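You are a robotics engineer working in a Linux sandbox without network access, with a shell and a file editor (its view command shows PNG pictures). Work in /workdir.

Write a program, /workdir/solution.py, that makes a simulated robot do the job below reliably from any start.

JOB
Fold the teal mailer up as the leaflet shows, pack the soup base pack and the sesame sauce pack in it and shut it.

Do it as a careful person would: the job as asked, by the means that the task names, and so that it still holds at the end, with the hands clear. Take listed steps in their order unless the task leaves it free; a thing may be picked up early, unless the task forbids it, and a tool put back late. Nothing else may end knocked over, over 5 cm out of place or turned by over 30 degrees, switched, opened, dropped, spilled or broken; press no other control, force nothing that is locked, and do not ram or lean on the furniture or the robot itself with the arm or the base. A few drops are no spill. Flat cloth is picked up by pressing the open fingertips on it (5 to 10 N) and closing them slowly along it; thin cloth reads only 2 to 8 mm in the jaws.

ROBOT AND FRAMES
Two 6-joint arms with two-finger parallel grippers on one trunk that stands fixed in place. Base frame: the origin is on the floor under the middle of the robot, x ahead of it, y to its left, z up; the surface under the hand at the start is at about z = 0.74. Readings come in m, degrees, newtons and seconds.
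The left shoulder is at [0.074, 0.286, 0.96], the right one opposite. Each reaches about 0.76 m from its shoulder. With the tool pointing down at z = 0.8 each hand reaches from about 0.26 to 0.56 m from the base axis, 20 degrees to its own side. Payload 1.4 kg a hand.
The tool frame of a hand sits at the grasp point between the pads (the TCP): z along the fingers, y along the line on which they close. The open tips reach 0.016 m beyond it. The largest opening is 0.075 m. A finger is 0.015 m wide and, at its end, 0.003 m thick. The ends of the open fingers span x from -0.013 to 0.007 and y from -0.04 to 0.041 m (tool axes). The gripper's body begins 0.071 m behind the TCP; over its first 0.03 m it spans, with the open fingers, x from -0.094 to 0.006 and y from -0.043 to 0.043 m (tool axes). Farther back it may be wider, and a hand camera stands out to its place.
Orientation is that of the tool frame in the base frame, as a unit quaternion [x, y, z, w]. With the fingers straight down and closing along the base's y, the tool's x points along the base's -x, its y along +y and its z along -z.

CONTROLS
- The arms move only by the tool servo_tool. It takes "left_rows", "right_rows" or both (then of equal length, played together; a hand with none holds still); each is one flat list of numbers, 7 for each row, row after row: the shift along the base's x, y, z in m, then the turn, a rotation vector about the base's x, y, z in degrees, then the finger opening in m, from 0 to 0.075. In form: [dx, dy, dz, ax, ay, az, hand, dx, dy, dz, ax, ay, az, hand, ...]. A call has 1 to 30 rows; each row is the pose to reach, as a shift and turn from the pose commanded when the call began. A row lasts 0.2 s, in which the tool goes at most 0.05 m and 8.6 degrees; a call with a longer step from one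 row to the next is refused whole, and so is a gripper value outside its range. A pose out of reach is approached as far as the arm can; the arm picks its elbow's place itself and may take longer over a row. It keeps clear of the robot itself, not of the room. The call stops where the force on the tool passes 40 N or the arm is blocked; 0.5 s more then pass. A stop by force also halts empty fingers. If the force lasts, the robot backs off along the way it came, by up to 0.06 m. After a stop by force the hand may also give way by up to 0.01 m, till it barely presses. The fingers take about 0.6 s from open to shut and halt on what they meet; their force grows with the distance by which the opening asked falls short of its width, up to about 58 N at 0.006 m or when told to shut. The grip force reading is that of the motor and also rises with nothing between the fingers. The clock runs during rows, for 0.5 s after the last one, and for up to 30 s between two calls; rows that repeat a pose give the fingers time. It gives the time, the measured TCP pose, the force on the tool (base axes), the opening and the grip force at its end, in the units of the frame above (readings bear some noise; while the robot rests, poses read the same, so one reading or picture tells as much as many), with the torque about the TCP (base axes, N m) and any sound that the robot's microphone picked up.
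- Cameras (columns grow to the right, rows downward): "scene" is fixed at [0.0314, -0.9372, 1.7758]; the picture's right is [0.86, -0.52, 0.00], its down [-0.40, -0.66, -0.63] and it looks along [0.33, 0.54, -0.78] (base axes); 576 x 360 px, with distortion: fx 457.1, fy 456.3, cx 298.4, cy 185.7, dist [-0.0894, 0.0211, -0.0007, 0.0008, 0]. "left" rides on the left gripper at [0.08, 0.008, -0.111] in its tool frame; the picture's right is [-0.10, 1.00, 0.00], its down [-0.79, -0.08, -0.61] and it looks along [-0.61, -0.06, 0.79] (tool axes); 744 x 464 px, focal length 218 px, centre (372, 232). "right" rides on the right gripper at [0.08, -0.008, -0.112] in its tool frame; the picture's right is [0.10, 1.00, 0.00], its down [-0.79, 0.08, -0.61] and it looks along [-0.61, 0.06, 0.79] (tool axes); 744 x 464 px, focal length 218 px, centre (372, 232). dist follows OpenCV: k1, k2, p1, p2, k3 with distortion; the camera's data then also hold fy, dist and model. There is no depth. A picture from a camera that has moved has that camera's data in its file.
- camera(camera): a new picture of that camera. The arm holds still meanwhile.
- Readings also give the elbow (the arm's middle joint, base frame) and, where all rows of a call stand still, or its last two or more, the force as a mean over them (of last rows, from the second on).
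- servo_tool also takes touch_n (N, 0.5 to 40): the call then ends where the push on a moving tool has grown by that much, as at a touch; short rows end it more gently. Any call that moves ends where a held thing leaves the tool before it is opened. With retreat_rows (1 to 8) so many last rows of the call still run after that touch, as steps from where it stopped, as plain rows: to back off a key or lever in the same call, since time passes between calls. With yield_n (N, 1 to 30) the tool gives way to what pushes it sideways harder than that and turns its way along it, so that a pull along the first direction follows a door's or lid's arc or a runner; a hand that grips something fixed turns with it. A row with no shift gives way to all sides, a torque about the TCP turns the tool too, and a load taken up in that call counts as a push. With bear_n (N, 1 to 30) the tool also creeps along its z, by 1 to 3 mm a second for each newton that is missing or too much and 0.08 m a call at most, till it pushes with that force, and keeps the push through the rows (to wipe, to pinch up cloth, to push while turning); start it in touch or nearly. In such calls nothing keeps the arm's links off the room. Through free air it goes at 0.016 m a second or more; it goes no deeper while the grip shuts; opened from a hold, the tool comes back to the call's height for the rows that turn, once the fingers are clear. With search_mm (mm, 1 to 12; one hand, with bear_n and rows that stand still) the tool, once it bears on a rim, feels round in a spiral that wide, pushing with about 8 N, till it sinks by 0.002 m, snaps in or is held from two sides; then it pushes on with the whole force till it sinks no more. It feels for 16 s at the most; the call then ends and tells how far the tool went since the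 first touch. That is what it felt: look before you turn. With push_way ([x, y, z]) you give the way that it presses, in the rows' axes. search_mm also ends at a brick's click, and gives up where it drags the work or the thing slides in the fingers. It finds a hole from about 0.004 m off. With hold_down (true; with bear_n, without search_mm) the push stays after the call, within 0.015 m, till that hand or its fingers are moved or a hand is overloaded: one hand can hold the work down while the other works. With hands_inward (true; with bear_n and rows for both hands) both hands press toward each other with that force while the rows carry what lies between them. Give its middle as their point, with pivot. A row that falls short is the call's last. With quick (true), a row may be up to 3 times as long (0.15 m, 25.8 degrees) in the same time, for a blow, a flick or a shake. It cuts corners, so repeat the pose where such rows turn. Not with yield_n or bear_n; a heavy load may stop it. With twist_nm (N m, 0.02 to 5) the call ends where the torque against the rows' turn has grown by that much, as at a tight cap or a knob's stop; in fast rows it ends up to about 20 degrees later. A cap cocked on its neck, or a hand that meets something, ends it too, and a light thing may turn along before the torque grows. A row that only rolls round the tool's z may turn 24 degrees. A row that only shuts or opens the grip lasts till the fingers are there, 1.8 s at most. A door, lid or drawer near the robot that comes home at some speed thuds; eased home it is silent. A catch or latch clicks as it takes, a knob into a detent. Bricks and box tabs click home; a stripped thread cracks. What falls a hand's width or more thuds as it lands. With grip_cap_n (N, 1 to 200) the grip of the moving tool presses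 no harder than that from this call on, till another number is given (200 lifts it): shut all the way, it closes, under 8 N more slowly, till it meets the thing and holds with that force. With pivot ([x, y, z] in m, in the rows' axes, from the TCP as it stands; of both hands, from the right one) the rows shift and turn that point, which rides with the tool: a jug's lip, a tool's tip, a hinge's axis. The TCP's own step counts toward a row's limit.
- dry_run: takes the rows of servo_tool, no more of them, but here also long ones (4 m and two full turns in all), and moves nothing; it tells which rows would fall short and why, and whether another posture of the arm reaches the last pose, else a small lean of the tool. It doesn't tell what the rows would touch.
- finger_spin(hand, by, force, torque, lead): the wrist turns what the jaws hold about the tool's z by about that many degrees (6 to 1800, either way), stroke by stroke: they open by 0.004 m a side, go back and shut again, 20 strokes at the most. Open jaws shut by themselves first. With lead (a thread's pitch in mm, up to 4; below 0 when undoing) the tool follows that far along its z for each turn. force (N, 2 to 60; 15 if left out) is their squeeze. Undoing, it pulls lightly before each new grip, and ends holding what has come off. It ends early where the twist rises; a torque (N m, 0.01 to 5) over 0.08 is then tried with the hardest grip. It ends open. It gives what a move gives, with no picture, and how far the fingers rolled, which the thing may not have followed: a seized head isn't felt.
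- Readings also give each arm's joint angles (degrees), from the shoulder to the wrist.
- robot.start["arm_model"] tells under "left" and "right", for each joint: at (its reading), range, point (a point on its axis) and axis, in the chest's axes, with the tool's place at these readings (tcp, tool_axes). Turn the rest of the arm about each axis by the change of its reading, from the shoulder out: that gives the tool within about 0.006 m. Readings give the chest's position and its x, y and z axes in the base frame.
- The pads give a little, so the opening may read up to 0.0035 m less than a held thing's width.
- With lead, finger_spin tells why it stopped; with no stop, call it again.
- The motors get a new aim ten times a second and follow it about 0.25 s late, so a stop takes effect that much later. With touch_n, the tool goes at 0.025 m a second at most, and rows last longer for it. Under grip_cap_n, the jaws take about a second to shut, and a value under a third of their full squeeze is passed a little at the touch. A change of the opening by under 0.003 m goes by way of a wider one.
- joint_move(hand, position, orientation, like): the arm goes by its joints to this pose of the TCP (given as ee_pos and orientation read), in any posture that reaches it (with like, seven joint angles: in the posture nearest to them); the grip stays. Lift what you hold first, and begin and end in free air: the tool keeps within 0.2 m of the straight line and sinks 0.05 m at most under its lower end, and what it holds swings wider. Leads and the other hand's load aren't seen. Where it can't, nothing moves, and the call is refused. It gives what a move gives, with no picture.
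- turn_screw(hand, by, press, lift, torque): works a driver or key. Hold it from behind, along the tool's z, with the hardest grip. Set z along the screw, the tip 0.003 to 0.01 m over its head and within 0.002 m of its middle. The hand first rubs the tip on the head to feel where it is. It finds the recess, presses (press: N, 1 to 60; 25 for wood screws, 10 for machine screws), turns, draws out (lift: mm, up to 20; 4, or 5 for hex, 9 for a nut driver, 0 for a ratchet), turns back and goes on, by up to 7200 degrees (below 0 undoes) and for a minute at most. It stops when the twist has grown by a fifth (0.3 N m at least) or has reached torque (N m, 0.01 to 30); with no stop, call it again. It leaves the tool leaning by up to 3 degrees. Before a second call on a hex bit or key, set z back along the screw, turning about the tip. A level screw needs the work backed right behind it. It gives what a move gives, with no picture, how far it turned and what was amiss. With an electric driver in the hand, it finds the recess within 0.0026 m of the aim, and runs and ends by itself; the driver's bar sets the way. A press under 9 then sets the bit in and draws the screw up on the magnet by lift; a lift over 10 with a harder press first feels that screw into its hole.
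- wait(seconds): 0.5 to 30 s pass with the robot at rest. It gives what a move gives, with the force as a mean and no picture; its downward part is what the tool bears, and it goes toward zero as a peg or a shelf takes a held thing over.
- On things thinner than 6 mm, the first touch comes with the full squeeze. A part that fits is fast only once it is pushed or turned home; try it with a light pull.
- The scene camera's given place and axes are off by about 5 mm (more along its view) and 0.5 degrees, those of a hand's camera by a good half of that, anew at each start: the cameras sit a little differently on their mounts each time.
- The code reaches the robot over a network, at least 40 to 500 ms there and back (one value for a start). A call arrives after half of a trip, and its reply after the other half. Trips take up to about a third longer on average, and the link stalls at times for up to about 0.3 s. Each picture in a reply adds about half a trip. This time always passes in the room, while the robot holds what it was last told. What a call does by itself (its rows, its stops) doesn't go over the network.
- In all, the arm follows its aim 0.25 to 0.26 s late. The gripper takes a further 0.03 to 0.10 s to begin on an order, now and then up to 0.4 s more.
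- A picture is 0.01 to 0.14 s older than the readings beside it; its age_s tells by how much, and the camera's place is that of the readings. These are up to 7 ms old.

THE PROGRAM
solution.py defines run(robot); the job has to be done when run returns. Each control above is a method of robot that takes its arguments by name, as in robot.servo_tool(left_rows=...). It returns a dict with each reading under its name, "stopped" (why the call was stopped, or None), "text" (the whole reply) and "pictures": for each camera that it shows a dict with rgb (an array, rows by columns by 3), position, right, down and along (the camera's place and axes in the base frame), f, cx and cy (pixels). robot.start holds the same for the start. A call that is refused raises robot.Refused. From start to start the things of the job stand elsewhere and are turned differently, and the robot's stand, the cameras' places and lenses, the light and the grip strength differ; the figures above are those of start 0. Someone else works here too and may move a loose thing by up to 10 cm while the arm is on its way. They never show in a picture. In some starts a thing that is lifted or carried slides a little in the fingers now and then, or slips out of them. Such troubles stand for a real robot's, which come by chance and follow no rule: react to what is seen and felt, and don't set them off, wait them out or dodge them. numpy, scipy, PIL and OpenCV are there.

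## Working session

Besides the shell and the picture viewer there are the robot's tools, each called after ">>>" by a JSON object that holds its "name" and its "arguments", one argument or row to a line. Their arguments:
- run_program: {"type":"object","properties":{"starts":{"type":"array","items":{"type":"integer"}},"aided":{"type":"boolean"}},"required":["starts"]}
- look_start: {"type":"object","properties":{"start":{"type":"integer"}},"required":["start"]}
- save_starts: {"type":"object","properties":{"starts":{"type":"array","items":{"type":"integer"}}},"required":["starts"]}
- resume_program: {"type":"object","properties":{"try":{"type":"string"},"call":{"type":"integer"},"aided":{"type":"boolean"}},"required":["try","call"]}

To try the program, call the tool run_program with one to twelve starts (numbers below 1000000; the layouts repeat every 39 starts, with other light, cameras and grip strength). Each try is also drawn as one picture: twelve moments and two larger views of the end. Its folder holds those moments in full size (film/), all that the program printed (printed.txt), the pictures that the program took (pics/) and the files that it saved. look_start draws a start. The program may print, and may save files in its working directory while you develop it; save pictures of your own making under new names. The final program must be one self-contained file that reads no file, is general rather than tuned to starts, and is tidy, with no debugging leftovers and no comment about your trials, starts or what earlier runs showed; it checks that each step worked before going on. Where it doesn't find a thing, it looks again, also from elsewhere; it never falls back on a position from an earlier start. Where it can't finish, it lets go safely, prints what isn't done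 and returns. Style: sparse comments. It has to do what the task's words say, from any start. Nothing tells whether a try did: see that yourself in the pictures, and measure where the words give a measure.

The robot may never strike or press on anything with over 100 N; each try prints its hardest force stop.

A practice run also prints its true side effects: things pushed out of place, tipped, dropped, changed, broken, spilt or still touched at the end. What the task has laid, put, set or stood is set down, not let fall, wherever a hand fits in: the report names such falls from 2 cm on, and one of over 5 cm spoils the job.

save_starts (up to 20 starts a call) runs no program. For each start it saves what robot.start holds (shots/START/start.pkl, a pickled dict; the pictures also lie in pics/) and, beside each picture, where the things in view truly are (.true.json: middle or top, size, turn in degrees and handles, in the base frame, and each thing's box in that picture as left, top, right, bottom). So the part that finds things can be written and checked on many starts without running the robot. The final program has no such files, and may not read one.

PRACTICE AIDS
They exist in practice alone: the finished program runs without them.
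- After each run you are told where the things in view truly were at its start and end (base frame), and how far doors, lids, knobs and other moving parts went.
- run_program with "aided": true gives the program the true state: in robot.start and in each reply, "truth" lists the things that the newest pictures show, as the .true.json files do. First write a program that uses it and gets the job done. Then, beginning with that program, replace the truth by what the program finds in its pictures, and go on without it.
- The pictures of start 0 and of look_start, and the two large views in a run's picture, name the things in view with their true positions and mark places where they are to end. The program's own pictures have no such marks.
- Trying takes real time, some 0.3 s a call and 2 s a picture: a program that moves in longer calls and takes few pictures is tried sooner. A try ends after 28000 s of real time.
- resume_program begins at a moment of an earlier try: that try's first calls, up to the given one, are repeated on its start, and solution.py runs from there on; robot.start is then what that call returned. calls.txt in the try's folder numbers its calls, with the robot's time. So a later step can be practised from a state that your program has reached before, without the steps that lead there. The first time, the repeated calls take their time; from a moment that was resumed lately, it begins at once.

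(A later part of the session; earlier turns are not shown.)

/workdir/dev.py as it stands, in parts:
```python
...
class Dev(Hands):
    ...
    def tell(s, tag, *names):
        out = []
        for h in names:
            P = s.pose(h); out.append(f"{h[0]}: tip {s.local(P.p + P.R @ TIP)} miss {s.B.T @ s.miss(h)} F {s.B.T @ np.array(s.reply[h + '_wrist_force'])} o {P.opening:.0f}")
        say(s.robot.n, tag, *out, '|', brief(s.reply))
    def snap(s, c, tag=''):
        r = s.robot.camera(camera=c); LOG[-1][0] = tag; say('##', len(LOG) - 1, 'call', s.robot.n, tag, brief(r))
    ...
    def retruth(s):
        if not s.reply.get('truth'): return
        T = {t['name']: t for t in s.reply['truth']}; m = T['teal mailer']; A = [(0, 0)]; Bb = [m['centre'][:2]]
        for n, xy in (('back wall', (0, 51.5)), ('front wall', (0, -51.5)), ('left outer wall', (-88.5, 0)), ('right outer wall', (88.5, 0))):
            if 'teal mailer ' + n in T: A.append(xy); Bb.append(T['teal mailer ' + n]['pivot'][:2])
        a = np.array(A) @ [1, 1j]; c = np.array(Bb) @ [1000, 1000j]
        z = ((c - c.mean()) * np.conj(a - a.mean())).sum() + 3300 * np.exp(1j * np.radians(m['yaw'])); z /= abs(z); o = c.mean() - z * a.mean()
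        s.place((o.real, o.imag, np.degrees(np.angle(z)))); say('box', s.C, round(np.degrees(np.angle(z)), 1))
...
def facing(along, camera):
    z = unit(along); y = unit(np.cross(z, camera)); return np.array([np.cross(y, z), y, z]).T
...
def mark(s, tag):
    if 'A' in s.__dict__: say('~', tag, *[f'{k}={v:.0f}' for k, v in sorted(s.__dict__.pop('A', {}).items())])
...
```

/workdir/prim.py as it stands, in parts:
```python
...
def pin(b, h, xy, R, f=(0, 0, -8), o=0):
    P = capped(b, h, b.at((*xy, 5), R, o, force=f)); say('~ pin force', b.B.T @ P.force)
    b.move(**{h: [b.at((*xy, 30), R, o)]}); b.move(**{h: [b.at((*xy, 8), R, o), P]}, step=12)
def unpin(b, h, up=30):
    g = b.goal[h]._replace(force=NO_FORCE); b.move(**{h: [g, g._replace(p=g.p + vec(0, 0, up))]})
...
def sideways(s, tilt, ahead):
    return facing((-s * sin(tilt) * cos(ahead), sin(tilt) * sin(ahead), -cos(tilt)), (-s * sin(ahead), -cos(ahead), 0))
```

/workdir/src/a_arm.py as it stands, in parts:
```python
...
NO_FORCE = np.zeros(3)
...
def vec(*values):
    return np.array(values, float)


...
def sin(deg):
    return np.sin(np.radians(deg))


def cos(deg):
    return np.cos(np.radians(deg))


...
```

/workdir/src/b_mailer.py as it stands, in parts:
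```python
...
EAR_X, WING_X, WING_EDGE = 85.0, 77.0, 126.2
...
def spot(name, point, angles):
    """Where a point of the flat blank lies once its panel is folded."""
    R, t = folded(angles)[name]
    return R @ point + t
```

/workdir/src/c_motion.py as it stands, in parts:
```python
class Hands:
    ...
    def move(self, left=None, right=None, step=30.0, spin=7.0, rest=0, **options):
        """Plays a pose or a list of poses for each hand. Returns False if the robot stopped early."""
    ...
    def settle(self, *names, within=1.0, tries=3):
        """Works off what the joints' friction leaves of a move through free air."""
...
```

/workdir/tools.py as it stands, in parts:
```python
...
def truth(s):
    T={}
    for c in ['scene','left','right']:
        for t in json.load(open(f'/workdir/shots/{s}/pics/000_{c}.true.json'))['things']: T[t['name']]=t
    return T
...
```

```bash
cd /workdir; cat src/b_mailer.py src/c_motion.py
```

```text
CARD = 3.0
WALL_Y, LID_Y, TUCK_Y, FRONT_EDGE = 51.5, 110.5, 210.0, -109.7
EAR_X, WING_X, WING_EDGE = 85.0, 77.0, 126.2
OUTER_X, TOP_X, INNER_X, FLAP_EDGE = 88.5, 147.4, 154.2, 209.7
Panel = namedtuple("Panel", "parent hinge outward outline")


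def make_panels():
    """The panels of the flat blank, parents first. A name ends in + on the right side and in - on the left."""
    def both(half):
        return half + [(-x, y) for x, y in half[::-1] if x]

    middle = {
        "floor": (None, (0, 0), (0, 1), both([(OUTER_X, -WALL_Y), (OUTER_X, WALL_Y)])),
        "front": ("floor", (0, -WALL_Y), (0, -1), both([(0, -99), (5.5, -100.2), (9.1, -104.7), (10.4, FRONT_EDGE),
                                                        (EAR_X, FRONT_EDGE), (EAR_X, -WALL_Y)])),
        "back": ("floor", (0, WALL_Y), (0, 1), both([(EAR_X, WALL_Y), (EAR_X, LID_Y)])),
        "lid": ("back", (0, LID_Y), (0, 1), both([(WING_X, LID_Y), (WING_X, TUCK_Y)])),
        "tuck": ("lid", (0, TUCK_Y), (0, 1), both([(72.4, TUCK_Y), (72.4, 240.7), (68.1, 252), (59.9, 259.2),
                                                   (51, 261.5)])),
    }
    ear = [(EAR_X, 54.5), (126.6, 54.8), (131.6, 57), (131.6, 92), (106.7, 106.4), (EAR_X, 107.8)]
    right = {
        "front ear": ("front", (EAR_X, 0), [(x, -y) for x, y in ear[::-1]]),
        "back ear": ("back", (EAR_X, 0), ear),
        "wing": ("lid", (WING_X, 0), [(WING_X, 112), (88.9, 114.6), (99.3, 120.6), (110.8, 131.7),
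                                      (WING_EDGE, 153.1), (WING_EDGE, 185.2), (WING_X, 202.5)]),
        "outer": ("floor", (OUTER_X, 0), [(OUTER_X, -51.7), (TOP_X, -53), (TOP_X, 53), (OUTER_X, 51.7)]),
        "top": ("outer", (TOP_X, 0), [(TOP_X, -49), (INNER_X, -48.7), (INNER_X, 48.7), (TOP_X, 49)]),
        "inner": ("top", (INNER_X, 0), [(INNER_X, -48.7), (FLAP_EDGE, -46), (FLAP_EDGE, 46), (INNER_X, 48.7)]),
    }
    panels = {name: Panel(parent, vec(*hinge, CARD / 2), vec(*outward, 0), vec(*outline))
              for name, (parent, hinge, outward, outline) in middle.items()}
    for s, mark in ((1, "+"), (-1, "-")):
        for name, (parent, hinge, outline) in right.items():
            panels[name + mark] = Panel(parent + mark * (parent in right), vec(s * hinge[0], 0, CARD / 2),
                                        vec(s, 0, 0), vec(*outline[::s]) * (s, 1))
    return panels


PANELS = make_panels()


def folded(angles):
    """For each panel, the rotation and shift that take it from the flat blank to its place in the box frame."""
    frames = {None: (np.eye(3), np.zeros(3))}
    for name, panel in PANELS.items():
        R, t = frames[panel.parent]
        x, y, _ = panel.outward * angles.get(name, 0.0)
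        fold = rot("x", y) if y else rot("y", -x)
        frames[name] = R @ fold, t + R @ (panel.hinge - fold @ panel.hinge)
    return frames


def spot(name, point, angles):
    """Where a point of the flat blank lies once its panel is folded."""
    R, t = folded(angles)[name]
    return R @ point + t


class Hands:
    """Moves both hands through true world poses."""

    def __init__(self, robot):
        self.robot, self.reply, self.sounds = robot, robot.start, []
        self.arms = {name: Arm(name) for name in SIDE}
        self.sent, self.goal, self.trim = {}, {}, {}
        for name in SIDE:
            self.forget(name, min(WIDE, self.opening(name)))

    def read(self, name):
        return (1000 * np.array(self.reply[name + "_ee_pos"]) - TABLE,
                Rotation.from_quat(self.reply[name + "_orientation"]).as_matrix())

    def angles(self, name):
        return np.delete(np.array(self.reply[name + "_joint angles"], float), 2)

    def opening(self, name):
        return 1000 * self.reply[name + "_opening"]

    def pose(self, name):
        force = self.goal[name].force
        return Pose(*self.arms[name].tool(self.angles(name), force), self.opening(name), force)

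    def forget(self, name, opening):
        """Takes the pose that the hand has as the commanded one."""
        self.sent[name] = self.read(name)
        self.goal[name] = Pose(*self.arms[name].tool(self.angles(name)), opening)
        self.trim[name] = np.zeros(3)

    def plan(self, paths, step, spin):
        """Splits the hands' paths, waypoint by waypoint, into an equal number of short steps."""
        plans = {name: [self.goal[name]] for name in paths}
        for k in range(max(map(len, paths.values()))):
            legs = {name: (plans[name][-1], path[min(k, len(path) - 1)]) for name, path in paths.items()}
            count = int(np.ceil(max(max(np.linalg.norm(b.p - a.p) / step, np.linalg.norm(rotvec(b.R @ a.R.T)) / spin,
                                        np.linalg.norm(b.force - a.force) / 2, 1) for a, b in legs.values())))
            for name, (a, b) in legs.items():
                plans[name] += [blend(a, b, (i + 1) / count) for i in range(count)]
        return {name: plan[1:] for name, plan in plans.items()}

    def move(self, left=None, right=None, step=30.0, spin=7.0, rest=0, **options):
        """Plays a pose or a list of poses for each hand. Returns False if the robot stopped early."""
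        paths = {name: [path] if isinstance(path, Pose) else path
                 for name, path in (("left", left), ("right", right)) if path is not None}
        rows = {}
        for name, plan in self.plan(paths, step, spin).items():
            arm, rows[name] = self.arms[name], []
            for pose in plan + plan[-1:] * rest:
                q = arm.aim(pose._replace(p=pose.p + self.trim[name]))
                if arm.slack(q) < 0:
                    raise Failed(f"the {name} hand cannot reach {np.round(pose.p)} {np.round(q)}")
                rows[name].append((*arm.chain(q)[:2], pose))
        while any(rows.values()):
            batch = {name: todo[:30] for name, todo in rows.items()}
            rows = {name: todo[30:] for name, todo in rows.items()}
            if not self.send(batch, options):
                return False
        return True

    def send(self, batch, options):
        flat = {}
        for name, rows in batch.items():
            p0, R0 = self.sent[name]
            flat[name + "_rows"] = [float(x) for p, R, pose in rows for x in
                                    (*(p - p0) / 1000, *rotvec(R @ R0.T), np.clip(pose.opening, 0, WIDE) / 1000)]
        self.reply = self.robot.servo_tool(**flat, **options)
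        stopped = bool(self.reply["stopped"]) or "out of reach" in self.reply["text"]
        for name, rows in batch.items():
            self.sent[name], self.goal[name] = rows[-1][:2], rows[-1][2]
            if stopped:
                self.forget(name, self.goal[name].opening)
        return not stopped

    def miss(self, name):
        pose, goal = self.pose(name), self.goal[name]
        return pose.p + pose.R @ TIP - goal.p - goal.R @ TIP

    def settle(self, *names, within=1.0, tries=3):
        """Works off what the joints' friction leaves of a move through free air."""
        for _ in range(tries):
            off = [name for name in names if np.linalg.norm(self.miss(name)) > within]
            if not off:
                break
            for name in off:
                self.trim[name] = np.clip(self.trim[name] - 0.9 * self.miss(name), -6, 6)
            self.move(**{name: self.goal[name] for name in off})
```

```bash
cd /workdir; cat dev.py prim.py e4.py mk.py fake.py ll rd.py
```

```text
import base64, pickle, traceback, zlib
np.set_printoptions(suppress=True, precision=1, linewidth=200)
LOG, CALLS = [], []
def say(*a, **k): print(*a, **k, file=open('log.txt', 'a'))
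def brief(r):
    out = []
    for t in r.get('truth') or []:
        n = ''.join(w[0] for w in t['name'].split()[2:])
        if 'now' in t and abs(t['now']) > 0.6: out.append(f"{n}={t['now']:.0f}")
        if t['name'] == 'teal mailer': out.append(f" box={[int(round(1000*x)) for x in t['centre']]},{t['yaw']:.0f},{t['tilt']}".replace(', ', ','))
    return ' '.join(sorted(out))
class Spy:
    def __init__(s, robot): s.r = robot; s.start = robot.start; s.Refused = robot.Refused; s.last = robot.start; s.n = STATE.get('n', 0)
    def __getattr__(s, name):
        def call(**kw):
            r = getattr(s.r, name)(**kw); s.n += 1
            if name == 'camera': LOG.append(['', kw['camera'], r, s.last, s.n])
            elif name != 'dry_run':
                s.last = r
                extra = [l for l in r['text'].split('\n') if not l.startswith(('time', 'left_', 'right_', 'chest', 'stops so far', 'left joints', 'right joints'))]
                if extra: say('  !!', s.n, extra)
            return r
        return call
class Dev(Hands):
    def send(s, batch, options):
        if type(s.robot.r).__name__ == 'Fake': audit(s, batch)
        ok = Hands.send(s, batch, options)
        CALLS.append((s.robot.n, dict(s.sent), {k: tuple(v) for k, v in s.goal.items()}, {k: v for k, v in s.reply.items() if k not in ('text', 'pictures')}))
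        if not ok and not options: raise Failed('stopped')
        return ok
    def tell(s, tag, *names):
        out = []
        for h in names:
            P = s.pose(h); out.append(f"{h[0]}: tip {s.local(P.p + P.R @ TIP)} miss {s.B.T @ s.miss(h)} F {s.B.T @ np.array(s.reply[h + '_wrist_force'])} o {P.opening:.0f}")
        say(s.robot.n, tag, *out, '|', brief(s.reply))
    def snap(s, c, tag=''):
        r = s.robot.camera(camera=c); LOG[-1][0] = tag; say('##', len(LOG) - 1, 'call', s.robot.n, tag, brief(r))
    def place(s, box): s.C = vec(*box[:2], 0); s.B = rot('z', box[2])
    def retruth(s):
        if not s.reply.get('truth'): return
        T = {t['name']: t for t in s.reply['truth']}; m = T['teal mailer']; A = [(0, 0)]; Bb = [m['centre'][:2]]
        for n, xy in (('back wall', (0, 51.5)), ('front wall', (0, -51.5)), ('left outer wall', (-88.5, 0)), ('right outer wall', (88.5, 0))):
            if 'teal mailer ' + n in T: A.append(xy); Bb.append(T['teal mailer ' + n]['pivot'][:2])
        a = np.array(A) @ [1, 1j]; c = np.array(Bb) @ [1000, 1000j]
        z = ((c - c.mean()) * np.conj(a - a.mean())).sum() + 3300 * np.exp(1j * np.radians(m['yaw'])); z /= abs(z); o = c.mean() - z * a.mean()
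        s.place((o.real, o.imag, np.degrees(np.angle(z)))); say('box', s.C, round(np.degrees(np.angle(z)), 1))
    def local(s, p): return s.B.T @ (p - s.C)
    def at(s, tip, R, o=0.0, f=0, force=NO_FORCE):
        R = s.B @ R
        return Pose(s.C + s.B @ vec(*tip) - R @ (TIP + vec(0, f * (o / 2 + 1.5), 0)), R, o, s.B @ vec(*force))
def facing(along, camera):
    z = unit(along); y = unit(np.cross(z, camera)); return np.array([np.cross(y, z), y, z]).T
def run(robot):
    robot = Spy(robot)
    try:
        if 'left_ee_pos' not in robot.start: robot.start = robot.wait(seconds=0.5)
        b = Dev(robot)
        for h in SIDE: b.arms[h].errors, b.arms[h].mount = STATE[h]; b.forget(h, min(WIDE, b.opening(h)))
        b.place(STATE['box'])
        if 'sent' in STATE: b.sent = STATE['sent']; b.goal = {k: Pose(*v) for k, v in STATE['goal'].items()}
        main(b)
    except Exception: say('EXC', *[l.strip()[:170] for l in traceback.format_exc().split('\n')[4:] if l.strip(' ~^')][-7:] if type(robot.r).__name__ == 'Fake' or 'stopped' not in traceback.format_exc() else ['stopped'], sep='\n')
    finally: pickle.dump(LOG, open('log.pkl', 'wb')); pickle.dump(CALLS, open('calls.pkl', 'wb'))
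def cloud(P, side):
    F = []
    for u in np.arange(0, 76, 5.0):
        w = np.interp(u, (0, 13, 26, 39, 50, 57, 64), (11, 21.5, 34, 48, 62, 77, 100)); t = np.interp(u, (0, 26, 45, 66), (3, 6.5, 15, 22))
        F += [(x, s * (P.opening / 2 + y), 16 - u) for x in np.linspace(7, 7 - w, 2 + int(w / 15)) for y in (0, t) for s in (1, -1)]
    Bd = [(x, y, z) for x in np.linspace(6, -94, 6) for y in np.linspace(-45, 45, 5) for z in (-60, -85)]
    Bd += [(-44 + 32 * cos(a), 32 * sin(a), z) for a in range(0, 360, 45) for z in range(-100, -201, -20)]
    Cm = [(88 + x, 8 * side + y, -122 + z) for x in (-22, 22) for y in (-22, 22) for z in (-22, 22)] + [(x, 0, -120) for x in (0, 20, 40, 60)]
    return [P.p + np.array(X, float) @ P.R.T for X in (F, Bd, Cm)]
def audit(s, batch):
    from scipy.spatial.distance import cdist
    A = s.__dict__.setdefault('A', {})
    def low(k, v): A[k] = min(A.get(k, 999), v)
    for i in range(len(next(iter(batch.values())))):
        C = {}
        for h in SIDE:
            P = batch[h][i][2] if h in batch else s.goal[h]; C[h] = cloud(P, SIDE[h])
            if h in batch:
                q = s.arms[h].solve(*batch[h][i][:2]); low(h[0] + 'off', -np.linalg.norm(batch[h][i][0] - s.arms[h].chain(s.arms[h].joints(P))[0])); low(h[0] + 'slack', s.arms[h].slack(q)); low(h[0] + 'body', C[h][1][:, 2].min()); low(h[0] + 'cam', C[h][2][:, 2].min())
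                X = np.concatenate(C[h]); low(h[0] + 'x', X[X[:, 2] < 135, 0].min(initial=999))
        low('gap', cdist(np.concatenate(C['left']), np.concatenate(C['right'])).min())
def mark(s, tag):
    if 'A' in s.__dict__: say('~', tag, *[f'{k}={v:.0f}' for k, v in sorted(s.__dict__.pop('A', {}).items())])
Dev.mark = mark
def panel_gap(X, angles, names):
    F = folded(angles); out = {}
    for n in names:
        R, t = F[n]; Q = (X - t) @ R; poly = PANELS[n].outline.astype(np.float32)
        a = poly; e = np.roll(a, -1, 0) - a; d = Q[:, None, :2] - a
        u = np.clip((d * e).sum(2) / (e * e).sum(1), 0, 1); edge = np.linalg.norm(d - u[..., None] * e, axis=2).min(1)
        edge[(e[:, 0] * d[..., 1] - e[:, 1] * d[..., 0] > 0).all(1)] = 0
        out[n] = np.hypot(edge, Q[:, 2] - 1.5).min() - 1.5
    return out
HAND = {1: 'right', -1: 'left'}
def capped(b, h, P):
    arm = b.arms[h]; off = np.linalg.norm(arm.chain(arm.aim(P))[0] - arm.chain(arm.joints(P))[0])
    return P._replace(force=P.force * min(1, 88 / off))
def pin(b, h, xy, R, f=(0, 0, -8), o=0):
    P = capped(b, h, b.at((*xy, 5), R, o, force=f)); say('~ pin force', b.B.T @ P.force)
    b.move(**{h: [b.at((*xy, 30), R, o)]}); b.move(**{h: [b.at((*xy, 8), R, o), P]}, step=12)
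def unpin(b, h, up=30):
    g = b.goal[h]._replace(force=NO_FORCE); b.move(**{h: [g, g._replace(p=g.p + vec(0, 0, up))]})
def pry(b, h, edge, out, length, upto, R, o=60, push=9):
    out = vec(*out, 0); edge = vec(*edge, 0); Z = vec(0, 0, 1)
    A = lambda d, z, fi=0, fz=0: b.at(edge + out * (d + 1.5) + Z * z, R, o, np.sign(R[:, 1] @ out), -fi * out + fz * Z)
    b.move(**{h: [A(10, 40)]}); b.move(**{h: [A(5, 7)]}, step=15); b.settle(h)
    b.move(**{h: [A(4, 1, 0, -1.5), A(0, 1, 2, -2), A(0, 1, push, -3)]}, step=3, rest=1); b.tell('push', h)
    arc = lambda a: A(length * (cos(a) - 1), 1 + length * sin(a), push * cos(a) + 2 * sin(a), -push * sin(a) + min(a / 10, 2) * cos(a))
    b.move(**{h: [arc(a) for a in range(5, upto + 1, 5)]}, step=6); b.tell('arc', h)
    g = arc(upto)._replace(force=NO_FORCE)
    b.move(**{h: [g, A(12, length * sin(upto))]}, step=15); b.tell('off', h)
def slack(b, h, path): return min(b.arms[h].slack(b.arms[h].aim(P)) for P in path)
def choose(b, h, build, options, need=4):
    for o in options:
        if slack(b, h, build(o)) > need: say('~ chose', o); return o
    raise Failed('no option')
def sideways(s, tilt, ahead):
    return facing((-s * sin(tilt) * cos(ahead), sin(tilt) * sin(ahead), -cos(tilt)), (-s * sin(ahead), -cos(ahead), 0))
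def main(b):
    at=b.at
    RR=facing((-sin(5),sin(12),-1),(0,-1,0))
    b.move(right=at((140,168,60),RR,60,-1),left=at((-100,168,80),sideways(-1,36,50)))
    pin(b,'left',(-100,168),sideways(-1,36,50),(2.5,0,-12)); b.snap('right')
    pry(b,'right',(WING_EDGE,168),(1,0),49,50,RR,push=5); b.mark('pry'); b.retruth()
    unpin(b,'left')
    pin(b,'left',(-20,-15),sideways(-1,45,45),(2,2,-12)); b.mark('pin')
    A=lambda p,a=20:at(p,sideways(1,55,a))
    b.move(right=[A((145,165,40))]); b.move(right=A((136,165,7))); b.settle('right'); b.snap('right','before')
    for p in ((105,160,8),(90,155,14),(75,150,14),(55,135,14),(55,122,16)):
        b.move(right=A(p),step=6); b.tell('in','right')
    b.snap('right','in')
    arc=lambda a:A(spot('back',(55,122,-5),{'back':a}),np.interp(a,(10,90,140),(20,-5,-10)))
    for a in (40,70,100):
        b.move(right=[arc(a-20),arc(a-10),arc(a)],step=8); b.tell(f'arc {a}','right')
    b.snap('right','100'); b.snap('scene'); b.mark('sweep')
import sys,pickle,base64,glob
exp,s=sys.argv[1],int(sys.argv[2])
st=pickle.load(open('devcal.pkl','rb'))[s]
if len(sys.argv)>3:
    n=int(sys.argv[4]); C=[c for c in pickle.load(open(glob.glob(f'runs/{int(sys.argv[3]):03d}_*')[0]+'/calls.pkl','rb')) if c[0]<=n][-1]
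    st.update(n=n,sent=C[1],goal=C[2])
src=''.join(open(f).read() for f in ('src/a_arm.py','src/b_mailer.py','src/c_motion.py','dev.py','prim.py',exp))
open('solution.py','w').write(src+f"\nSTATE = pickle.loads(base64.b64decode({base64.b64encode(pickle.dumps(st))!r}))\n")
import fake; fake.check(s,C[3] if len(sys.argv)>3 else None)
import pickle,os,glob,numpy as np,runpy
from scipy.spatial.transform import Rotation as Ro
def check(s,first=None):
    os.makedirs('/tmp/fk',exist_ok=True); os.chdir('/tmp/fk')
    if os.path.exists('log.txt'): os.remove('log.txt')
    G=runpy.run_path('/workdir/solution.py')
    S=pickle.load(open(f'/workdir/shots/{s}/start.pkl','rb'))
    class Fake:
        fake=True
        class Refused(Exception): pass
        def __init__(f):
            f.start=dict(S); f.start.update(first or {}); f.start['text']=''; f.start['stopped']=None; f.r=dict(f.start); f.cmd={}
            for h in ('left','right'):
                f.cmd[h]=G['STATE']['sent'][h] if 'sent' in G['STATE'] else (1000*np.array(f.r[h+'_ee_pos'])-G['TABLE'],Ro.from_quat(f.r[h+'_orientation']).as_matrix())
        def servo_tool(f,**k):
            f.r=dict(f.r)
            for h in ('left','right'):
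                if h+'_rows' not in k: continue
                w=np.array(k[h+'_rows']).reshape(-1,7); p,R=f.cmd[h]
                Rs=Ro.from_rotvec(np.r_[[[0,0,0]],w[:,3:6]],degrees=True)
                assert np.degrees((Rs[1:]*Rs[:-1].inv()).magnitude()).max()<8.6 and np.linalg.norm(np.diff(np.r_[[[0,0,0]],w[:,:3]],axis=0),axis=1).max()<0.05,'step too long'
                p,R=p+1000*w[-1,:3],Rs[-1].as_matrix()@R; f.cmd[h]=p,R
                f.r.update({h+'_ee_pos':(p+G['TABLE'])/1000,h+'_orientation':Ro.from_matrix(R).as_quat(),h+'_opening':w[-1,6],h+'_joint angles':np.insert(G['Arm'](h).solve(p,R),2,0)})
            return f.r
        def wait(f,**k): return f.r
        def camera(f,camera): return {'pictures':{camera:S['pictures'][camera]},'truth':f.r.get('truth')}
    G['run'](Fake())
    t=open('log.txt').read() if os.path.exists('log.txt') else ''
    os.chdir('/workdir')
    print(''.join(l+'\n' for l in t.split('\n') if l.startswith('~')),end='')
    print(t[t.index('EXC'):] if 'EXC' in t else 'fake ok')
#!/bin/sh
cd /workdir; cat $(ls -d runs/* | tail -1)/log.txt | sed 's/  */ /g; s/\[ /[/g'; [ $# -gt 0 ] && python3 show.py - "$@"; true
import pickle,glob,runpy,sys
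d=glob.glob(f'runs/{int(sys.argv[1]):03d}_*')[0]
globals().update(runpy.run_path(d+'/solution.py'))
h=sys.argv[2]; a=Arm(h); a.errors,a.mount=STATE[h]; B=rot('z',STATE['box'][2]); C0=vec(*STATE['box'][:2],0)
for n,s,g,rep in pickle.load(open(d+'/calls.pkl','rb')):
    if str(n) not in sys.argv[3:]: continue
    q=np.delete(np.array(rep[h+'_joint angles']),2); p,R=a.tool(q,g[h][3]); p1,R1=a.tool(q)
    tau=np.radians(a.solve(*s[h])-q)*a.STIFFNESS
    J=np.array([a.torques(q,e) for e in np.eye(3)]).T; W=1/vec(.4,.4,.4,.08,.08,.08)
    F=np.linalg.lstsq(J*W[:,None],tau*W,rcond=None)[0]
    print(n,'tip',B.T@(p+R@TIP-C0),'nosag',B.T@(p1+R1@TIP-C0),'Fread',-B.T@rep[h+'_wrist_force'],'Fspring',B.T@F,np.round(100*(tau-J@F)),brief(rep))
```

View /workdir/start0/pics/000_scene.png

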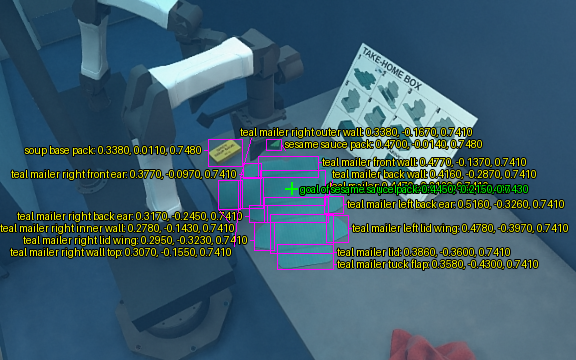

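```bash
cd /workdir; cat tools.py flat.py show.py mkcal.py kin.py; ls shots/38 shots/38/pics runs runs/024_start38
```

```text
import pickle, json, numpy as np, cv2
def start(s): return pickle.load(open(f'/workdir/shots/{s}/start.pkl','rb'))
def truth(s):
    T={}
    for c in ['scene','left','right']:
        for t in json.load(open(f'/workdir/shots/{s}/pics/000_{c}.true.json'))['things']: T[t['name']]=t
    return T
def save(n,im): cv2.imwrite('/workdir/v/'+n+'.png', im[...,::-1] if im.ndim==3 else im)
def load(p): return cv2.imread(p)[...,::-1].copy()
def grid(ims,n):
    h=max(i.shape[0] for i in ims); w=max(i.shape[1] for i in ims)
    rows=(len(ims)+n-1)//n
    G=np.zeros((rows*h,n*w,3),np.uint8)
    for k,i in enumerate(ims):
        if i.ndim==2: i=np.dstack([i]*3)
        G[k//n*h:k//n*h+i.shape[0],k%n*w:k%n*w+i.shape[1]]=i
    return G
def lab(im,t):
    im=np.ascontiguousarray(im); cv2.putText(im,str(t),(4,16),0,0.55,(255,255,0),1,cv2.LINE_AA); return im
def rays(c, uv):
    uv=np.asarray(uv,float).reshape(-1,1,2)
    K=np.array([[c['f'],0,c['cx']],[0,c.get('fy',c['f']),c['cy']],[0,0,1]])
    n=cv2.undistortPoints(uv,K,np.array(c.get('dist',np.zeros(5)),float)).reshape(-1,2)
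    return n[:,:1]*np.array(c['right'])+n[:,1:]*np.array(c['down'])+np.array(c['along'])
def hit(c,uv,z):
    d=rays(c,uv); return np.array(c['position'])+d*((z-c['position'][2])/d[:,2:])
def tri(obs):
    A=0;b=0
    for c,uv in obs:
        d=rays(c,uv)[0]; d/=np.linalg.norm(d); M=np.eye(3)-np.outer(d,d); A=A+M; b=b+M@c['position']
    return np.linalg.solve(A,b)
def proj(c,P):
    Q=(np.asarray(P)-c['position'])@np.array([c['right'],c['down'],c['along']]).T
    x,y=Q[...,0]/Q[...,2],Q[...,1]/Q[...,2]
    if 'dist' in c:
        k1,k2,p1,p2,k3=c['dist']; r=x*x+y*y; g=1+k1*r+k2*r*r+k3*r**3
        x,y=x*g+2*p1*x*y+p2*(r+2*x*x),y*g+p1*(r+2*y*y)+2*p2*x*y
    return np.stack([x*c['f']+c['cx'],y*c.get('fy',c['f'])+c['cy']],-1)
from tools import *
from kin import *
from scipy.optimize import least_squares
HALF=np.array([(0,-99.5),(5.2,-100.9),(9.1,-104.8),(10.5,-110),(85,-110),(85,-108.5),(106,-108),(130,-93),(130,-58),(126,-54),(88,-54),(88,-52),(147.5,-52),(147.5,-48.5),(210.7,-46),(210.7,46),(147.5,48.5),(147.5,52),(88,52),(88,54),(126,54),(130,58),(130,93),(106,108),(77,110),(90,115),(105,128),(122,156),(122,186),(77,207),(76,212),(76,244),(74,252),(68,259),(58,262),(0,262)],float)/1000
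FINGER=np.array([(0.007,0,0.016),(-0.004,0,0.016),(0.007,0.003,0.016),(-0.004,0.003,0.016),(0.007,0,-0.055),(0.007,0.025,-0.055),(-0.075,0,-0.055),(-0.075,0.025,-0.055)])
def tool_of(r,h): return np.array(r[h+'_ee_pos']),Rot.from_quat(r[h+'_orientation']).as_matrix()
def gripmask(c,p,R,o):
    m=np.zeros(c['rgb'].shape[:2],np.uint8)
    for s in (1,-1):
        F=(FINGER+[0,o/2,0])*[1,s,1]
        cv2.fillConvexPoly(m,cv2.convexHull(proj(c,p+F@R.T).astype(np.int32)),1)
    w=max(0.045,o/2+0.025)
    Bd=np.array([(x,y,z) for x in (0.007,-0.094) for y in (w,-w) for z in (-0.055,-0.08)]+[(x,y,z) for x in (0.007,-0.09) for y in (.045,-.045) for z in (-0.1,-0.13)])
    cv2.fillConvexPoly(m,cv2.convexHull(proj(c,p+Bd@R.T).astype(np.int32)),1)
    return cv2.dilate(m,np.ones((21,21),np.uint8))
def samples(H,step=0.003):
    P=[];T=[];I=[]
    for s in (1,-1):
        for i in range(len(H)-1):
            a,b=H[i]*[s,1],H[i+1]*[s,1]; L=np.linalg.norm(b-a); n=int(L/step)
            for k in range(n):
                u=(k+.5)/n; P.append([*(a+(b-a)*u),0.003]); d=(b-a)/L*s; T.append([d[1],-d[0],0]); I.append((s,i,u))
    return np.array(P),np.array(T),np.array(I)
def withpose(c,p,R): return {**c,'cx':371.5,'cy':231.5,'position':p,'right':R[:,0],'down':R[:,1],'along':R[:,2]}
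def camR(c):
    U,_,V=np.linalg.svd(np.array([c['right'],c['down'],c['along']]).T); return U@V
def fit(c,p,R,mask,H,ranges=(40,30,20,12,8,5,3,3),prior=True):
    im=c['rgb'].astype(np.float32); f=im[...,1]-1.15*im[...,0]
    P,N,I=samples(H); p0,R0=p.copy(),R.copy()
    for rg in ranges:
        F=cv2.GaussianBlur(f,(0,0),0.7 if rg<6 else 1.5)
        cc=withpose(c,p,R); dep=(P-p)@R[:,2]
        uv=proj(cc,P); t=proj(cc,P+np.cross(N,[0,0,1])*1e-4)-uv; n=np.stack([t[:,1],-t[:,0]],1); n/=np.linalg.norm(n,axis=1)[:,None]+1e-12
        sc=((proj(cc,P+N*1e-4)-uv)*n).sum(1)*10; n*=np.sign(sc)[:,None]; sc=abs(sc)
        s=np.arange(-rg-1,rg+1.01,0.5); Q=(uv[:,None]+s[None,:,None]*n[:,None]).astype(np.float32)
        V=cv2.remap(F,Q[...,0],Q[...,1],cv2.INTER_LINEAR); M=cv2.remap(mask,Q[...,0],Q[...,1],cv2.INTER_NEAREST,borderValue=1)
        G=(V[:,:-2]-V[:,2:])*(1-np.maximum(M[:,:-2],M[:,2:])); s=s[1:-1]
        k=np.clip((G*np.exp(-0.5*(s/rg)**2)).argmax(1),1,len(s)-2); j=np.arange(len(k))
        a,b,d=G[j,k-1],G[j,k],G[j,k+1]; off=s[k]+np.clip(0.25*(a-d)/(a-2*b+d-1e-9),-.5,.5)
        vis=(dep>0.02)&(M[:,len(s)//2+1]==0)
        ok=vis&(b>(5 if rg<6 else 3))
        tgt=uv+off[:,None]*n
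        def res(x):
            Rn=Rot.from_rotvec(x[3:]).as_matrix()@R; pn=p+x[:3]
            r=((proj(withpose(c,pn,Rn),P[ok])-tgt[ok])*n[ok]).sum(1)
            return r,np.r_[(pn-p0)/0.01,Rot.from_matrix(Rn@R0.T).as_rotvec()/0.07]*(rg if rg>6 else 0.3)
        x=np.zeros(6)
        for it in range(4):
            r,q=res(x); J=np.array([np.concatenate(res(x+e*1e-6))-np.r_[r,q] for e in np.eye(6)]).T*1e6
            w=np.r_[1/(1+(r/(rg/(2+it*1.5)))**2),np.ones(6)]
            A=J.T@(J*w[:,None]); x-=np.linalg.solve(A,J.T@(w*np.r_[r,q]))
        R=Rot.from_rotvec(x[3:]).as_matrix()@R; p=p+x[:3]
    r=res(np.zeros(6))[0]
    return dict(p=p,R=R,n=int((abs(r)<1).sum()),frac=(abs(r)<1).sum()/max(1,vis.sum()),cov=np.linalg.inv(A),I=I[ok],tgt=tgt[ok],nrm=n[ok],r=r,sc=sc[ok])
def boxframe(s):
    T=truth(s); c=np.array(T['teal mailer']['centre']); c[2]=0.74
    return c,rot('z',T['teal mailer']['yaw'])
if __name__=='__main__':
    import os,sys
    H=np.load('half.npy') if os.path.exists('half.npy') else HALF
    out={}
    for s in (38,7,22):
        L=pickle.load(open(f'runs/006_start{s}/log.pkl','rb')); C,B=boxframe(s)
        for i,(t,h,r,last) in enumerate(L):
            if h=='scene': continue
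            c=r['pictures'][h]; p,R=tool_of(last,h)
            m=gripmask(c,p,R,last[h+'_opening'])
            out[s,i]=fit(c,B.T@(c['position']-C),B.T@camR(c),m,H)
        print(s,[int(100*out[k]['frac']) for k in out if k[0]==s])
    pickle.dump(out,open('fits.pkl','wb'))
import sys,glob
from tools import *
d=sorted(glob.glob('runs/*'))[-1] if len(sys.argv)<2 or sys.argv[1]=='-' else glob.glob(f'runs/{int(sys.argv[1]):03d}_*')[0]
L=pickle.load(open(d+'/log.pkl','rb'))
idx=[int(a) for a in sys.argv[2:]] or range(len(L))
ims=[]
for i in idx:
    t,c,r=L[i][:3]; im=r['pictures'][c]['rgb']
    if c!='scene': im=im[::-1,::-1][104:,84:660]
    ims.append(lab(im,f'{i} {c} {t}'))
save('a',grid(ims,3 if len(ims)>4 else 2))
import pickle
exec(open('src/a_arm.py').read())
from scipy.optimize import least_squares
np.set_printoptions(suppress=True,precision=2,linewidth=200)
D=pickle.load(open('cal.pkl','rb')); out={}
for s in (38,7,22):
    A={h:Arm(h) for h in SIDE}
    for h in A: A[h].mount=(A[h].mount[0],Rotation.from_matrix([d['mR'] for d in D[s,h]]).mean().as_matrix())
    d0=D[s,'left'][0]; b0=np.r_[d0['C'][:2]*1000,heading(d0['B'][:,0])]
    def res(x,raw=False):
        o=[]; b=b0+x[42:]; B=rot('z',b[2])
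        for k,h in enumerate(SIDE):
            for d in D[s,h]:
                if np.sqrt(np.trace(d['o']['cov'][:3,:3]))*300>0.6: continue
                p,R=A[h].camera(d['q'],errors=x[21*k:21*k+21])
                o.append(np.r_[p-[*b[:2],0]-B@d['o']['p']*1000,4*rotvec(R@(B@d['o']['R']).T)])
        return np.array(o) if raw else np.r_[np.ravel(o)/0.6,x[:42]/np.tile(Arm.SPREAD,2),x[42:]/0.4]
    x=least_squares(res,np.zeros(45)).x
    print(s,x[:21],'\n  ',x[21:42],x[42:],res(x,True).std(0))
    out[s]=dict(left=(x[:21],A['left'].mount),right=(x[21:42],A['right'].mount),box=b0+x[42:])
pickle.dump(out,open('devcal.pkl','wb'))
import numpy as np
from scipy.spatial.transform import Rotation as Rot
DOWN = np.diag([-1.0, 1.0, -1.0])
def rot(axis, deg):
    a = np.eye(3)['xyz'.index(axis)] if isinstance(axis, str) else np.asarray(axis, float) / np.linalg.norm(axis)
    return Rot.from_rotvec(a * np.radians(deg)).as_matrix()
SIDE = {'left': 1, 'right': -1}
LIM = np.array([[-148, 173], [-88, 118], [2, 175], [-88, 88], [2, 178], [-118, 118]], float)
UPPER, FORE, BEND = 0.264, np.hypot(0.245, 0.06), np.degrees(np.arctan2(0.06, 0.245))
def ik(h, p, R):
    s = SIDE[h]
    w = np.asarray(p) - R @ [0.044, 0, 0.1663] - [0.06, 0.3 * s, 0.96]
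    az = np.degrees(np.arctan2(w[1], w[0]))
    M = rot('z', -az) @ R @ DOWN
    pitch, side, roll = Rot.from_matrix(M).as_euler('YXZ', degrees=True)
    r = np.hypot(w[0], w[1]) - 0.02 + 0.074 * np.sin(np.radians(pitch))
    z = w[2] + 0.074 * np.cos(np.radians(pitch))
    c = (r * r + z * z - UPPER ** 2 - FORE ** 2) / (2 * UPPER * FORE)
    if abs(c) > 1: return None
    e = np.arccos(c)
    sh = np.degrees(np.arctan2(r, z) - np.arctan2(FORE * np.sin(e), UPPER + FORE * c))
    el = np.degrees(e) + BEND
    return np.array([-s * az, sh, el, 180 + pitch - sh - el, 90 + s * side, -roll if s < 0 else roll])
def margin(h, p, R):
    q = ik(h, p, R)
    return -99 if q is None else min((q - LIM[:, 0]).min(), (LIM[:, 1] - q).min(), q[2] - BEND - 10)
def fk(h, q, full=False):
    s = SIDE[h]
    turns = (('z', -s * q[0], (0.06, 0.3 * s, 0.96)), ('y', q[1], (0.02, 0, 0)), ('y', q[2], (0, 0, UPPER)),
             ('y', q[3] - 180, (-0.06, 0, 0.245)), ('x', s * (q[4] - 90), (0, 0, -0.074)), ('z', s * q[5], (0, 0, 0)))
    p, R, pts, axes, Rs = np.zeros(3), np.eye(3), [], [], []
    for (a, deg, off), sg in zip(turns, (-s, 1, 1, 1, s, s)):
        p = p + R @ off; pts.append(p); axes.append(sg * R[:, 'xyz'.index(a)]); R = R @ rot(a, deg); Rs.append(R)
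    R = R @ DOWN; p = p + R @ [0.044, 0, 0.1663]
    return (p, R, np.array(pts), np.array(axes), Rs) if full else (p, R)
runs:
003_start38
004_start38
005_start38
006_start22
006_start38
006_start7
007_start38
008_start38
009_start38
010_start38
011_start38
012_start38
013_start38
014_start38
015_start38
016_start38
017_start38
018_start38
019_start38
020_start38
021_start38
022_start38
023_start38
024_start38

runs/024_start38:
calls.pkl
calls.txt
film
film.png
log.pkl
log.txt
pics
printed.txt
solution.py

shots/38:
pics
start.pkl

shots/38/pics:
000_left.json
000_left.png
000_left.true.json
000_right.json
000_right.png
000_right.true.json
000_scene.json
000_scene.png
000_scene.true.json
```

```bash
cd /workdir; python3 -c "
from tools import *
T=truth(38)
for k,v in T.items(): print(json.dumps(v)[:330])
"; ls v old pics | head -80
```

```text
{"name": "teal mailer", "centre": [0.376, -0.141, 0.741], "size": [0.176, 0.103, 0.003], "yaw": -92.0, "tilt": 0, "foot_top_z": [0.74, 0.743], "box": [352, 115, 484, 196]}
{"name": "soup base pack", "centre": [0.367, 0.159, 0.748], "size": [0.09, 0.052, 0.017], "yaw": 19.0, "tilt": 0, "foot_top_z": [0.74, 0.757], "box": [578, 132, 651, 200]}
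{"name": "teal mailer inside", "top": [0.38, -0.141, 0.743], "size": [0.132, 0.076], "yaw": -92.0}
{"name": "sesame sauce pack", "centre": [0.517, 0.159, 0.748], "size": [0.09, 0.052, 0.017], "yaw": 48.0, "tilt": 0, "foot_top_z": [0.74, 0.757], "box": [527, 219, 575, 261]}
{"name": "teal mailer right front ear", "centre": [0.292, -0.245, 0.741], "handles": [[0.295, -0.262, 0.741]], "moves": "turns", "axis": [-1.0, 0.04, 0.0], "pivot": [0.291, -0.222, 0.741], "now": -0.0, "shut_open": [90.0, 0.0], "box": [319, 60, 361, 113]}
{"name": "teal mailer right outer wall", "centre": [0.371, -0.259, 0.741], "moves": "turns", "axis": [-1.0, 0.04, 0.0], "pivot": [0.372, -0.229, 0.741], "now": -0.0, "shut_open": [90.0, 0.0], "box": [308, 109, 355, 187]}
{"name": "teal mailer front wall", "centre": [0.295, -0.137, 0.741], "moves": "turns", "axis": [0.04, 1.0, 0.0], "pivot": [0.324, -0.139, 0.741], "now": 0.0, "shut_open": [90.0, 0.0], "box": [357, 59, 504, 131]}
{"name": "teal mailer right wall top", "centre": [0.37, -0.291, 0.741], "moves": "turns", "axis": [-1.0, 0.04, 0.0], "pivot": [0.37, -0.288, 0.741], "now": -0.0, "shut_open": [90.0, 0.0], "box": [304, 112, 314, 181]}
{"name": "teal mailer right inner wall", "centre": [0.368, -0.323, 0.741], "handles": [[0.367, -0.345, 0.741]], "moves": "turns", "axis": [-1.0, 0.04, 0.0], "pivot": [0.369, -0.295, 0.741], "now": -0.0, "shut_open": [90.0, 0.0], "box": [259, 110, 310, 181]}
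{"name": "teal mailer right back ear", "centre": [0.451, -0.251, 0.741], "handles": [[0.446, -0.268, 0.741]], "moves": "turns", "axis": [-1.0, 0.04, 0.0], "pivot": [0.454, -0.229, 0.741], "now": 0.0, "shut_open": [90.0, 0.0], "box": [324, 185, 354, 215]}
{"name": "teal mailer back wall", "centre": [0.457, -0.144, 0.741], "moves": "turns", "axis": [-0.04, -1.0, 0.0], "pivot": [0.427, -0.143, 0.741], "now": -0.0, "shut_open": [90.0, 0.0], "box": [352, 187, 455, 223]}
{"name": "teal mailer left front ear", "centre": [0.301, -0.03, 0.741], "handles": [[0.305, -0.013, 0.741]], "moves": "turns", "axis": [1.0, -0.04, 0.0], "pivot": [0.297, -0.052, 0.741], "now": -0.0, "shut_open": [90.0, 0.0], "box": [483, 80, 532, 132]}
{"name": "teal mailer left outer wall", "centre": [0.381, -0.023, 0.741], "moves": "turns", "axis": [1.0, -0.04, 0.0], "pivot": [0.379, -0.052, 0.741], "now": -0.0, "shut_open": [90.0, 0.0], "box": [458, 130, 526, 200]}
{"name": "teal mailer right lid wing", "centre": [0.532, -0.246, 0.741], "handles": [[0.542, -0.266, 0.741]], "moves": "turns", "axis": [-1.0, 0.04, 0.0], "pivot": [0.531, -0.224, 0.741], "now": 0.0, "shut_open": [90.0, 0.0], "box": [329, 217, 356, 252]}
{"name": "teal mailer left back ear", "centre": [0.46, -0.036, 0.741], "handles": [[0.456, -0.019, 0.741]], "moves": "turns", "axis": [1.0, -0.04, 0.0], "pivot": [0.461, -0.059, 0.741], "now": 0.0, "shut_open": [90.0, 0.0], "box": [445, 197, 481, 223]}
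{"name": "teal mailer lid", "centre": [0.536, -0.147, 0.741], "moves": "turns", "axis": [-0.04, -1.0, 0.0], "pivot": [0.486, -0.145, 0.741], "now": -0.0, "shut_open": [90.0, 0.0], "box": [353, 216, 428, 260]}
old:
e1.py
e2.py
e3.py
geo.py
m1.py
m2.py
m3.py
m4.py
m7.py

pics:

v:
a.png
b.png
```

```bash
cd /workdir; ./ll; cat runs/024_start38/printed.txt | head -30
```

```text
~ pin force [2.2 -0. -10.4]
## 0 call 4 box=[376,-141,742],-92,0
9 push r: tip [95.2 166.1 4.3] miss [-1.1 -1.9 0.5] F [5.3 1.7 3. ] o 61 | box=[376,-141,742],-92,0
10 arc r: tip [91.8 166. 25.5] miss [13. -2. -15.8] F [6.3 1.7 -1.3] o 61 | box=[376,-140,746],-92,2 lbe=2 llw=2 low=2 rlw=16
11 off r: tip [107.9 165.9 34.7] miss [-0.5 -2.1 -5.5] F [-1.1 -1.3 0.3] o 60 | box=[376,-140,742],-92,0 lbe=1 rlw=1
box [375.6 -140.3 0. ] -92.2
~ pin force [1.9 1.9 -11.6]
## 1 call 18 before box=[376,-140,741],-93,0 lbe=1 lfe=1 rlw=1
19 in r: tip [105.4 160.6 4.7] miss [0.4 0.6 -3.3] F [2.4 3.4 -1.7] o 0 | box=[377,-140,741],-92,0 lbe=1 lfe=1
20 in r: tip [89.4 153.9 8.3] miss [-0.6 -1.1 -5.7] F [1.1 0.9 -1.3] o 0 | box=[377,-140,741],-92,0 lbe=1 lfe=1
21 in r: tip [73.8 148.1 9. ] miss [-1.2 -1.9 -5. ] F [1. 2.4 -0.6] o 0 | box=[377,-140,741],-92,0 lbe=1 lfe=1
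22 in r: tip [53.9 134.5 9.9] miss [-1.1 -0.5 -4.1] F [0. 2.1 -2.7] o 0 | box=[377,-140,741],-92,0 lbe=1 lfe=1
23 in r: tip [52. 120.3 10.7] miss [-3. -1.7 -5.3] F [0.8 2.6 -2.3] o 0 | box=[377,-140,741],-92,0 lbe=1 lfe=1
## 2 call 24 in box=[377,-140,741],-92,0 lbe=1 lfe=1
25 arc 40 r: tip [54.7 108.2 35.8] miss [-0.3 -1.5 -6.1] F [-0.1 1.6 -1.2] o 0 | box=[377,-140,741],-92,0 lbe=1 lfe=1
26 arc 70 r: tip [53.8 79.6 60.2] miss [-1.2 -2.1 -5.3] F [-0.2 -1.5 -0.8] o 0 | box=[377,-140,741],-92,0 lbe=1 lfe=1
27 arc 100 r: tip [54.3 45.5 68.7] miss [-0.7 -0.2 -3.4] F [0.6 4.6 -1.4] o 0 | box=[377,-140,741],-92,0 lbe=1 lfe=1
## 3 call 28 100 box=[377,-140,741],-92,0 lbe=1 lfe=1
## 4 call 29 box=[377,-140,741],-92,0 lbe=1 lfe=1
```

```bash
cd /workdir; cat > e4.py <<'EOF'
def pry2(b, h, edge, out, length, upto, R, o=60, push=9):
    out = vec(*out, 0); edge = vec(*edge, 0); Z = vec(0, 0, 1)
    A = lambda d, z, fi=0, fz=0: b.at(edge + out * (d + 1.5) + Z * z, R, o, np.sign(R[:, 1] @ out), -fi * out + fz * Z)
    b.move(**{h: [A(10, 40)]}); b.move(**{h: [A(5, 7)]}, step=15); b.settle(h)
    b.move(**{h: [A(4, 1, 0, -1.5), A(0, 1, 2, -2), A(0, 1, push, -2)]}, step=3, rest=1); b.tell('push', h)
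    arc = lambda a: A(length * (cos(a) - 1), 1 + length * sin(a), push, np.interp(a, (0, 10, 40), (0, 1.5, -0.5)))
    for a in range(10, upto + 1, 10):
        b.move(**{h: [arc(a - 5), arc(a)]}, step=6); b.tell(f'arc {a}', h)
    g = arc(upto)._replace(force=NO_FORCE)
    b.move(**{h: [g, A(12, length * sin(upto))]}, step=15); b.tell('off', h)
def main(b):
    at=b.at
    RR=facing((-sin(5),sin(12),-1),(0,-1,0))
    b.move(right=at((140,168,60),RR,60,-1),left=at((-50,168,80),sideways(-1,42,50)))
    pin(b,'left',(-50,168),sideways(-1,42,50),(3.5,0,-14)); b.snap('right')
    pry2(b,'right',(WING_EDGE,168),(1,0),49,40,RR,push=5.5); b.mark('pry'); b.retruth()
    unpin(b,'left')
    pin(b,'left',(-20,-15),sideways(-1,45,45),(2,2,-12)); b.mark('pin')
    A=lambda p,a=20:at(p,sideways(1,55,a))
    b.move(right=[A((145,165,40))]); b.move(right=A((136,165,6))); b.settle('right'); b.snap('right','before')
    for p in ((105,160,7),(95,155,16),(80,150,20),(60,140,20)):
        b.move(right=A(p),step=6); b.tell('in','right')
    b.snap('right','in')
    arc=lambda a:A(spot('back',(60,135,-5),{'back':a}),np.interp(a,(10,90,140),(20,-5,-10)))
    for a in (40,70,100):
        b.move(right=[arc(a-20),arc(a-10),arc(a)],step=8); b.tell(f'arc {a}','right')
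    b.snap('right','100'); b.snap('scene'); b.mark('sweep')
EOF
python3 mk.py e4.py 38
```

```text
~ pin force [ 2.3  0.  -9.4]
~ pry gap=93 lbody=31 lcam=71 loff=-90 lslack=16 lx=377 rbody=73 rcam=92 roff=-36 rslack=18 rx=410
~ pin force [  1.9   1.9 -11.5]
~ pin gap=112 lbody=27 lcam=66 loff=-88 lslack=28 lx=191
~ sweep gap=116 rbody=13 rcam=48 roff=-0 rslack=23 rx=318
fake ok
```

>>> {"name": "run_program", "arguments": {
  "starts": [38],
  "aided": true
}}

```text
start 38: the program ran to its end; ended at 42 s after 30 calls; force stops 0; side effects: kit box is still touched; picture: runs/025_start38/film.png
truly, at the start (base frame, m): teal mailer middle [0.376, -0.141, 0.741], turned -92.0 degrees; soup base pack middle [0.367, 0.159, 0.748], turned 19.0 degrees; teal mailer inside top [0.38, -0.141, 0.743], turned -92.0 degrees; sesame sauce pack middle [0.517, 0.159, 0.748], turned 48.0 degrees; teal mailer right front ear middle [0.292, -0.245, 0.741], turned to -0.0 degrees (shut 90.0, open 0.0); teal mailer right outer wall middle [0.371, -0.259, 0.741], turned to -0.0 degrees (shut 90.0, open 0.0); teal mailer front wall middle [0.295, -0.137, 0.741], turned to 0.0 degrees (shut 90.0, open 0.0); teal mailer right wall top middle [0.37, -0.291, 0.741], turned to -0.0 degrees (shut 90.0, open 0.0); teal mailer right inner wall middle [0.368, -0.323, 0.741], turned to -0.0 degrees (shut 90.0, open 0.0); teal mailer right back ear middle [0.451, -0.251, 0.741], turned to 0.0 degrees (shut 90.0, open 0.0); teal mailer back wall middle [0.457, -0.144, 0.741], turned to -0.0 degrees (shut 90.0, open 0.0); teal mailer left front ear middle [0.301, -0.03, 0.741], turned to -0.0 degrees (shut 90.0, open 0.0); teal mailer left outer wall middle [0.381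, -0.023, 0.741], turned to -0.0 degrees (shut 90.0, open 0.0); teal mailer right lid wing middle [0.532, -0.246, 0.741], turned to 0.0 degrees (shut 90.0, open 0.0); teal mailer left back ear middle [0.46, -0.036, 0.741], turned to 0.0 degrees (shut 90.0, open 0.0); teal mailer lid middle [0.536, -0.147, 0.741], turned to -0.0 degrees (shut 90.0, open 0.0)
truly, at the end (base frame, m): teal mailer middle [0.385, -0.134, 0.741], turned -85.0 degrees; soup base pack middle [0.367, 0.159, 0.748], turned 19.0 degrees; teal mailer inside top [0.389, -0.134, 0.743], turned -85.0 degrees; sesame sauce pack middle [0.517, 0.159, 0.748], turned 48.0 degrees; teal mailer front wall middle [0.305, -0.142, 0.742], turned to 0.2 degrees (shut 90.0, open 0.0); teal mailer left outer wall middle [0.374, -0.017, 0.742], turned to 0.1 degrees (shut 90.0, open 0.0); teal mailer left front ear middle [0.296, -0.035, 0.742], turned to 0.0 degrees (shut 90.0, open 0.0); teal mailer right outer wall middle [0.396, -0.252, 0.742], turned to 0.1 degrees (shut 90.0, open 0.0); teal mailer right back ear middle [0.474, -0.234, 0.742], turned to 0.0 degrees (shut 90.0, open 0.0); teal mailer back wall middle [0.466, -0.127, 0.741], turned to -0.0 degrees (shut 90.0, open 0.0); teal mailer right wall top middle [0.399, -0.285, 0.742], turned to 0.0 degrees (shut 90.0, open 0.0); teal mailer left wall top middle [0.371, 0.016, 0.742], turned to -0.0 degrees (shut 90.0, open 0.0); teal mailer left back ear middle [0.454, -0.02, 0.742], turned to 0.1 degrees (shut 90.0, open 0.0); teal mailer right inner wall middle [0.402, -0.317, 0.742], turned to 0.0 degrees (shut 90.0, open 0.0); teal mailer right front ear middle [0.316, -0.249, 0.742], turned to 0.0 degrees (shut 90.0, open 0.0); teal mailer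 left inner wall middle [0.368, 0.048, 0.742], turned to -0.0 degrees (shut 90.0, open 0.0)
truly, parts that move: teal mailer right front ear turns from 90 (shut) to 0 (open) degrees: -0 at the start, -0 to -0 on the way, 0 at the end; teal mailer right outer wall turns from 90 (shut) to 0 (open) degrees: -0 at the start, -0 to 0.1 on the way, 0.1 at the end; teal mailer front wall turns from 90 (shut) to 0 (open) degrees: 0 at the start, 0 to 0.2 on the way, 0.2 at the end; teal mailer right wall top turns from 90 (shut) to 0 (open) degrees: -0 at the start, -0 to -0 on the way, 0 at the end; teal mailer right inner wall turns from 90 (shut) to 0 (open) degrees: -0 at the start, -0 to -0 on the way, 0 at the end; teal mailer right back ear turns from 90 (shut) to 0 (open) degrees: 0 at the start, 0 to 0 on the way, 0 at the end; teal mailer back wall turns from 90 (shut) to 0 (open) degrees: -0 at the start, -0 to 3.1 on the way, -0 at the end; teal mailer left front ear turns from 90 (shut) to 0 (open) degrees: -0 at the start, -0 to -0 on the way, 0 at the end
```

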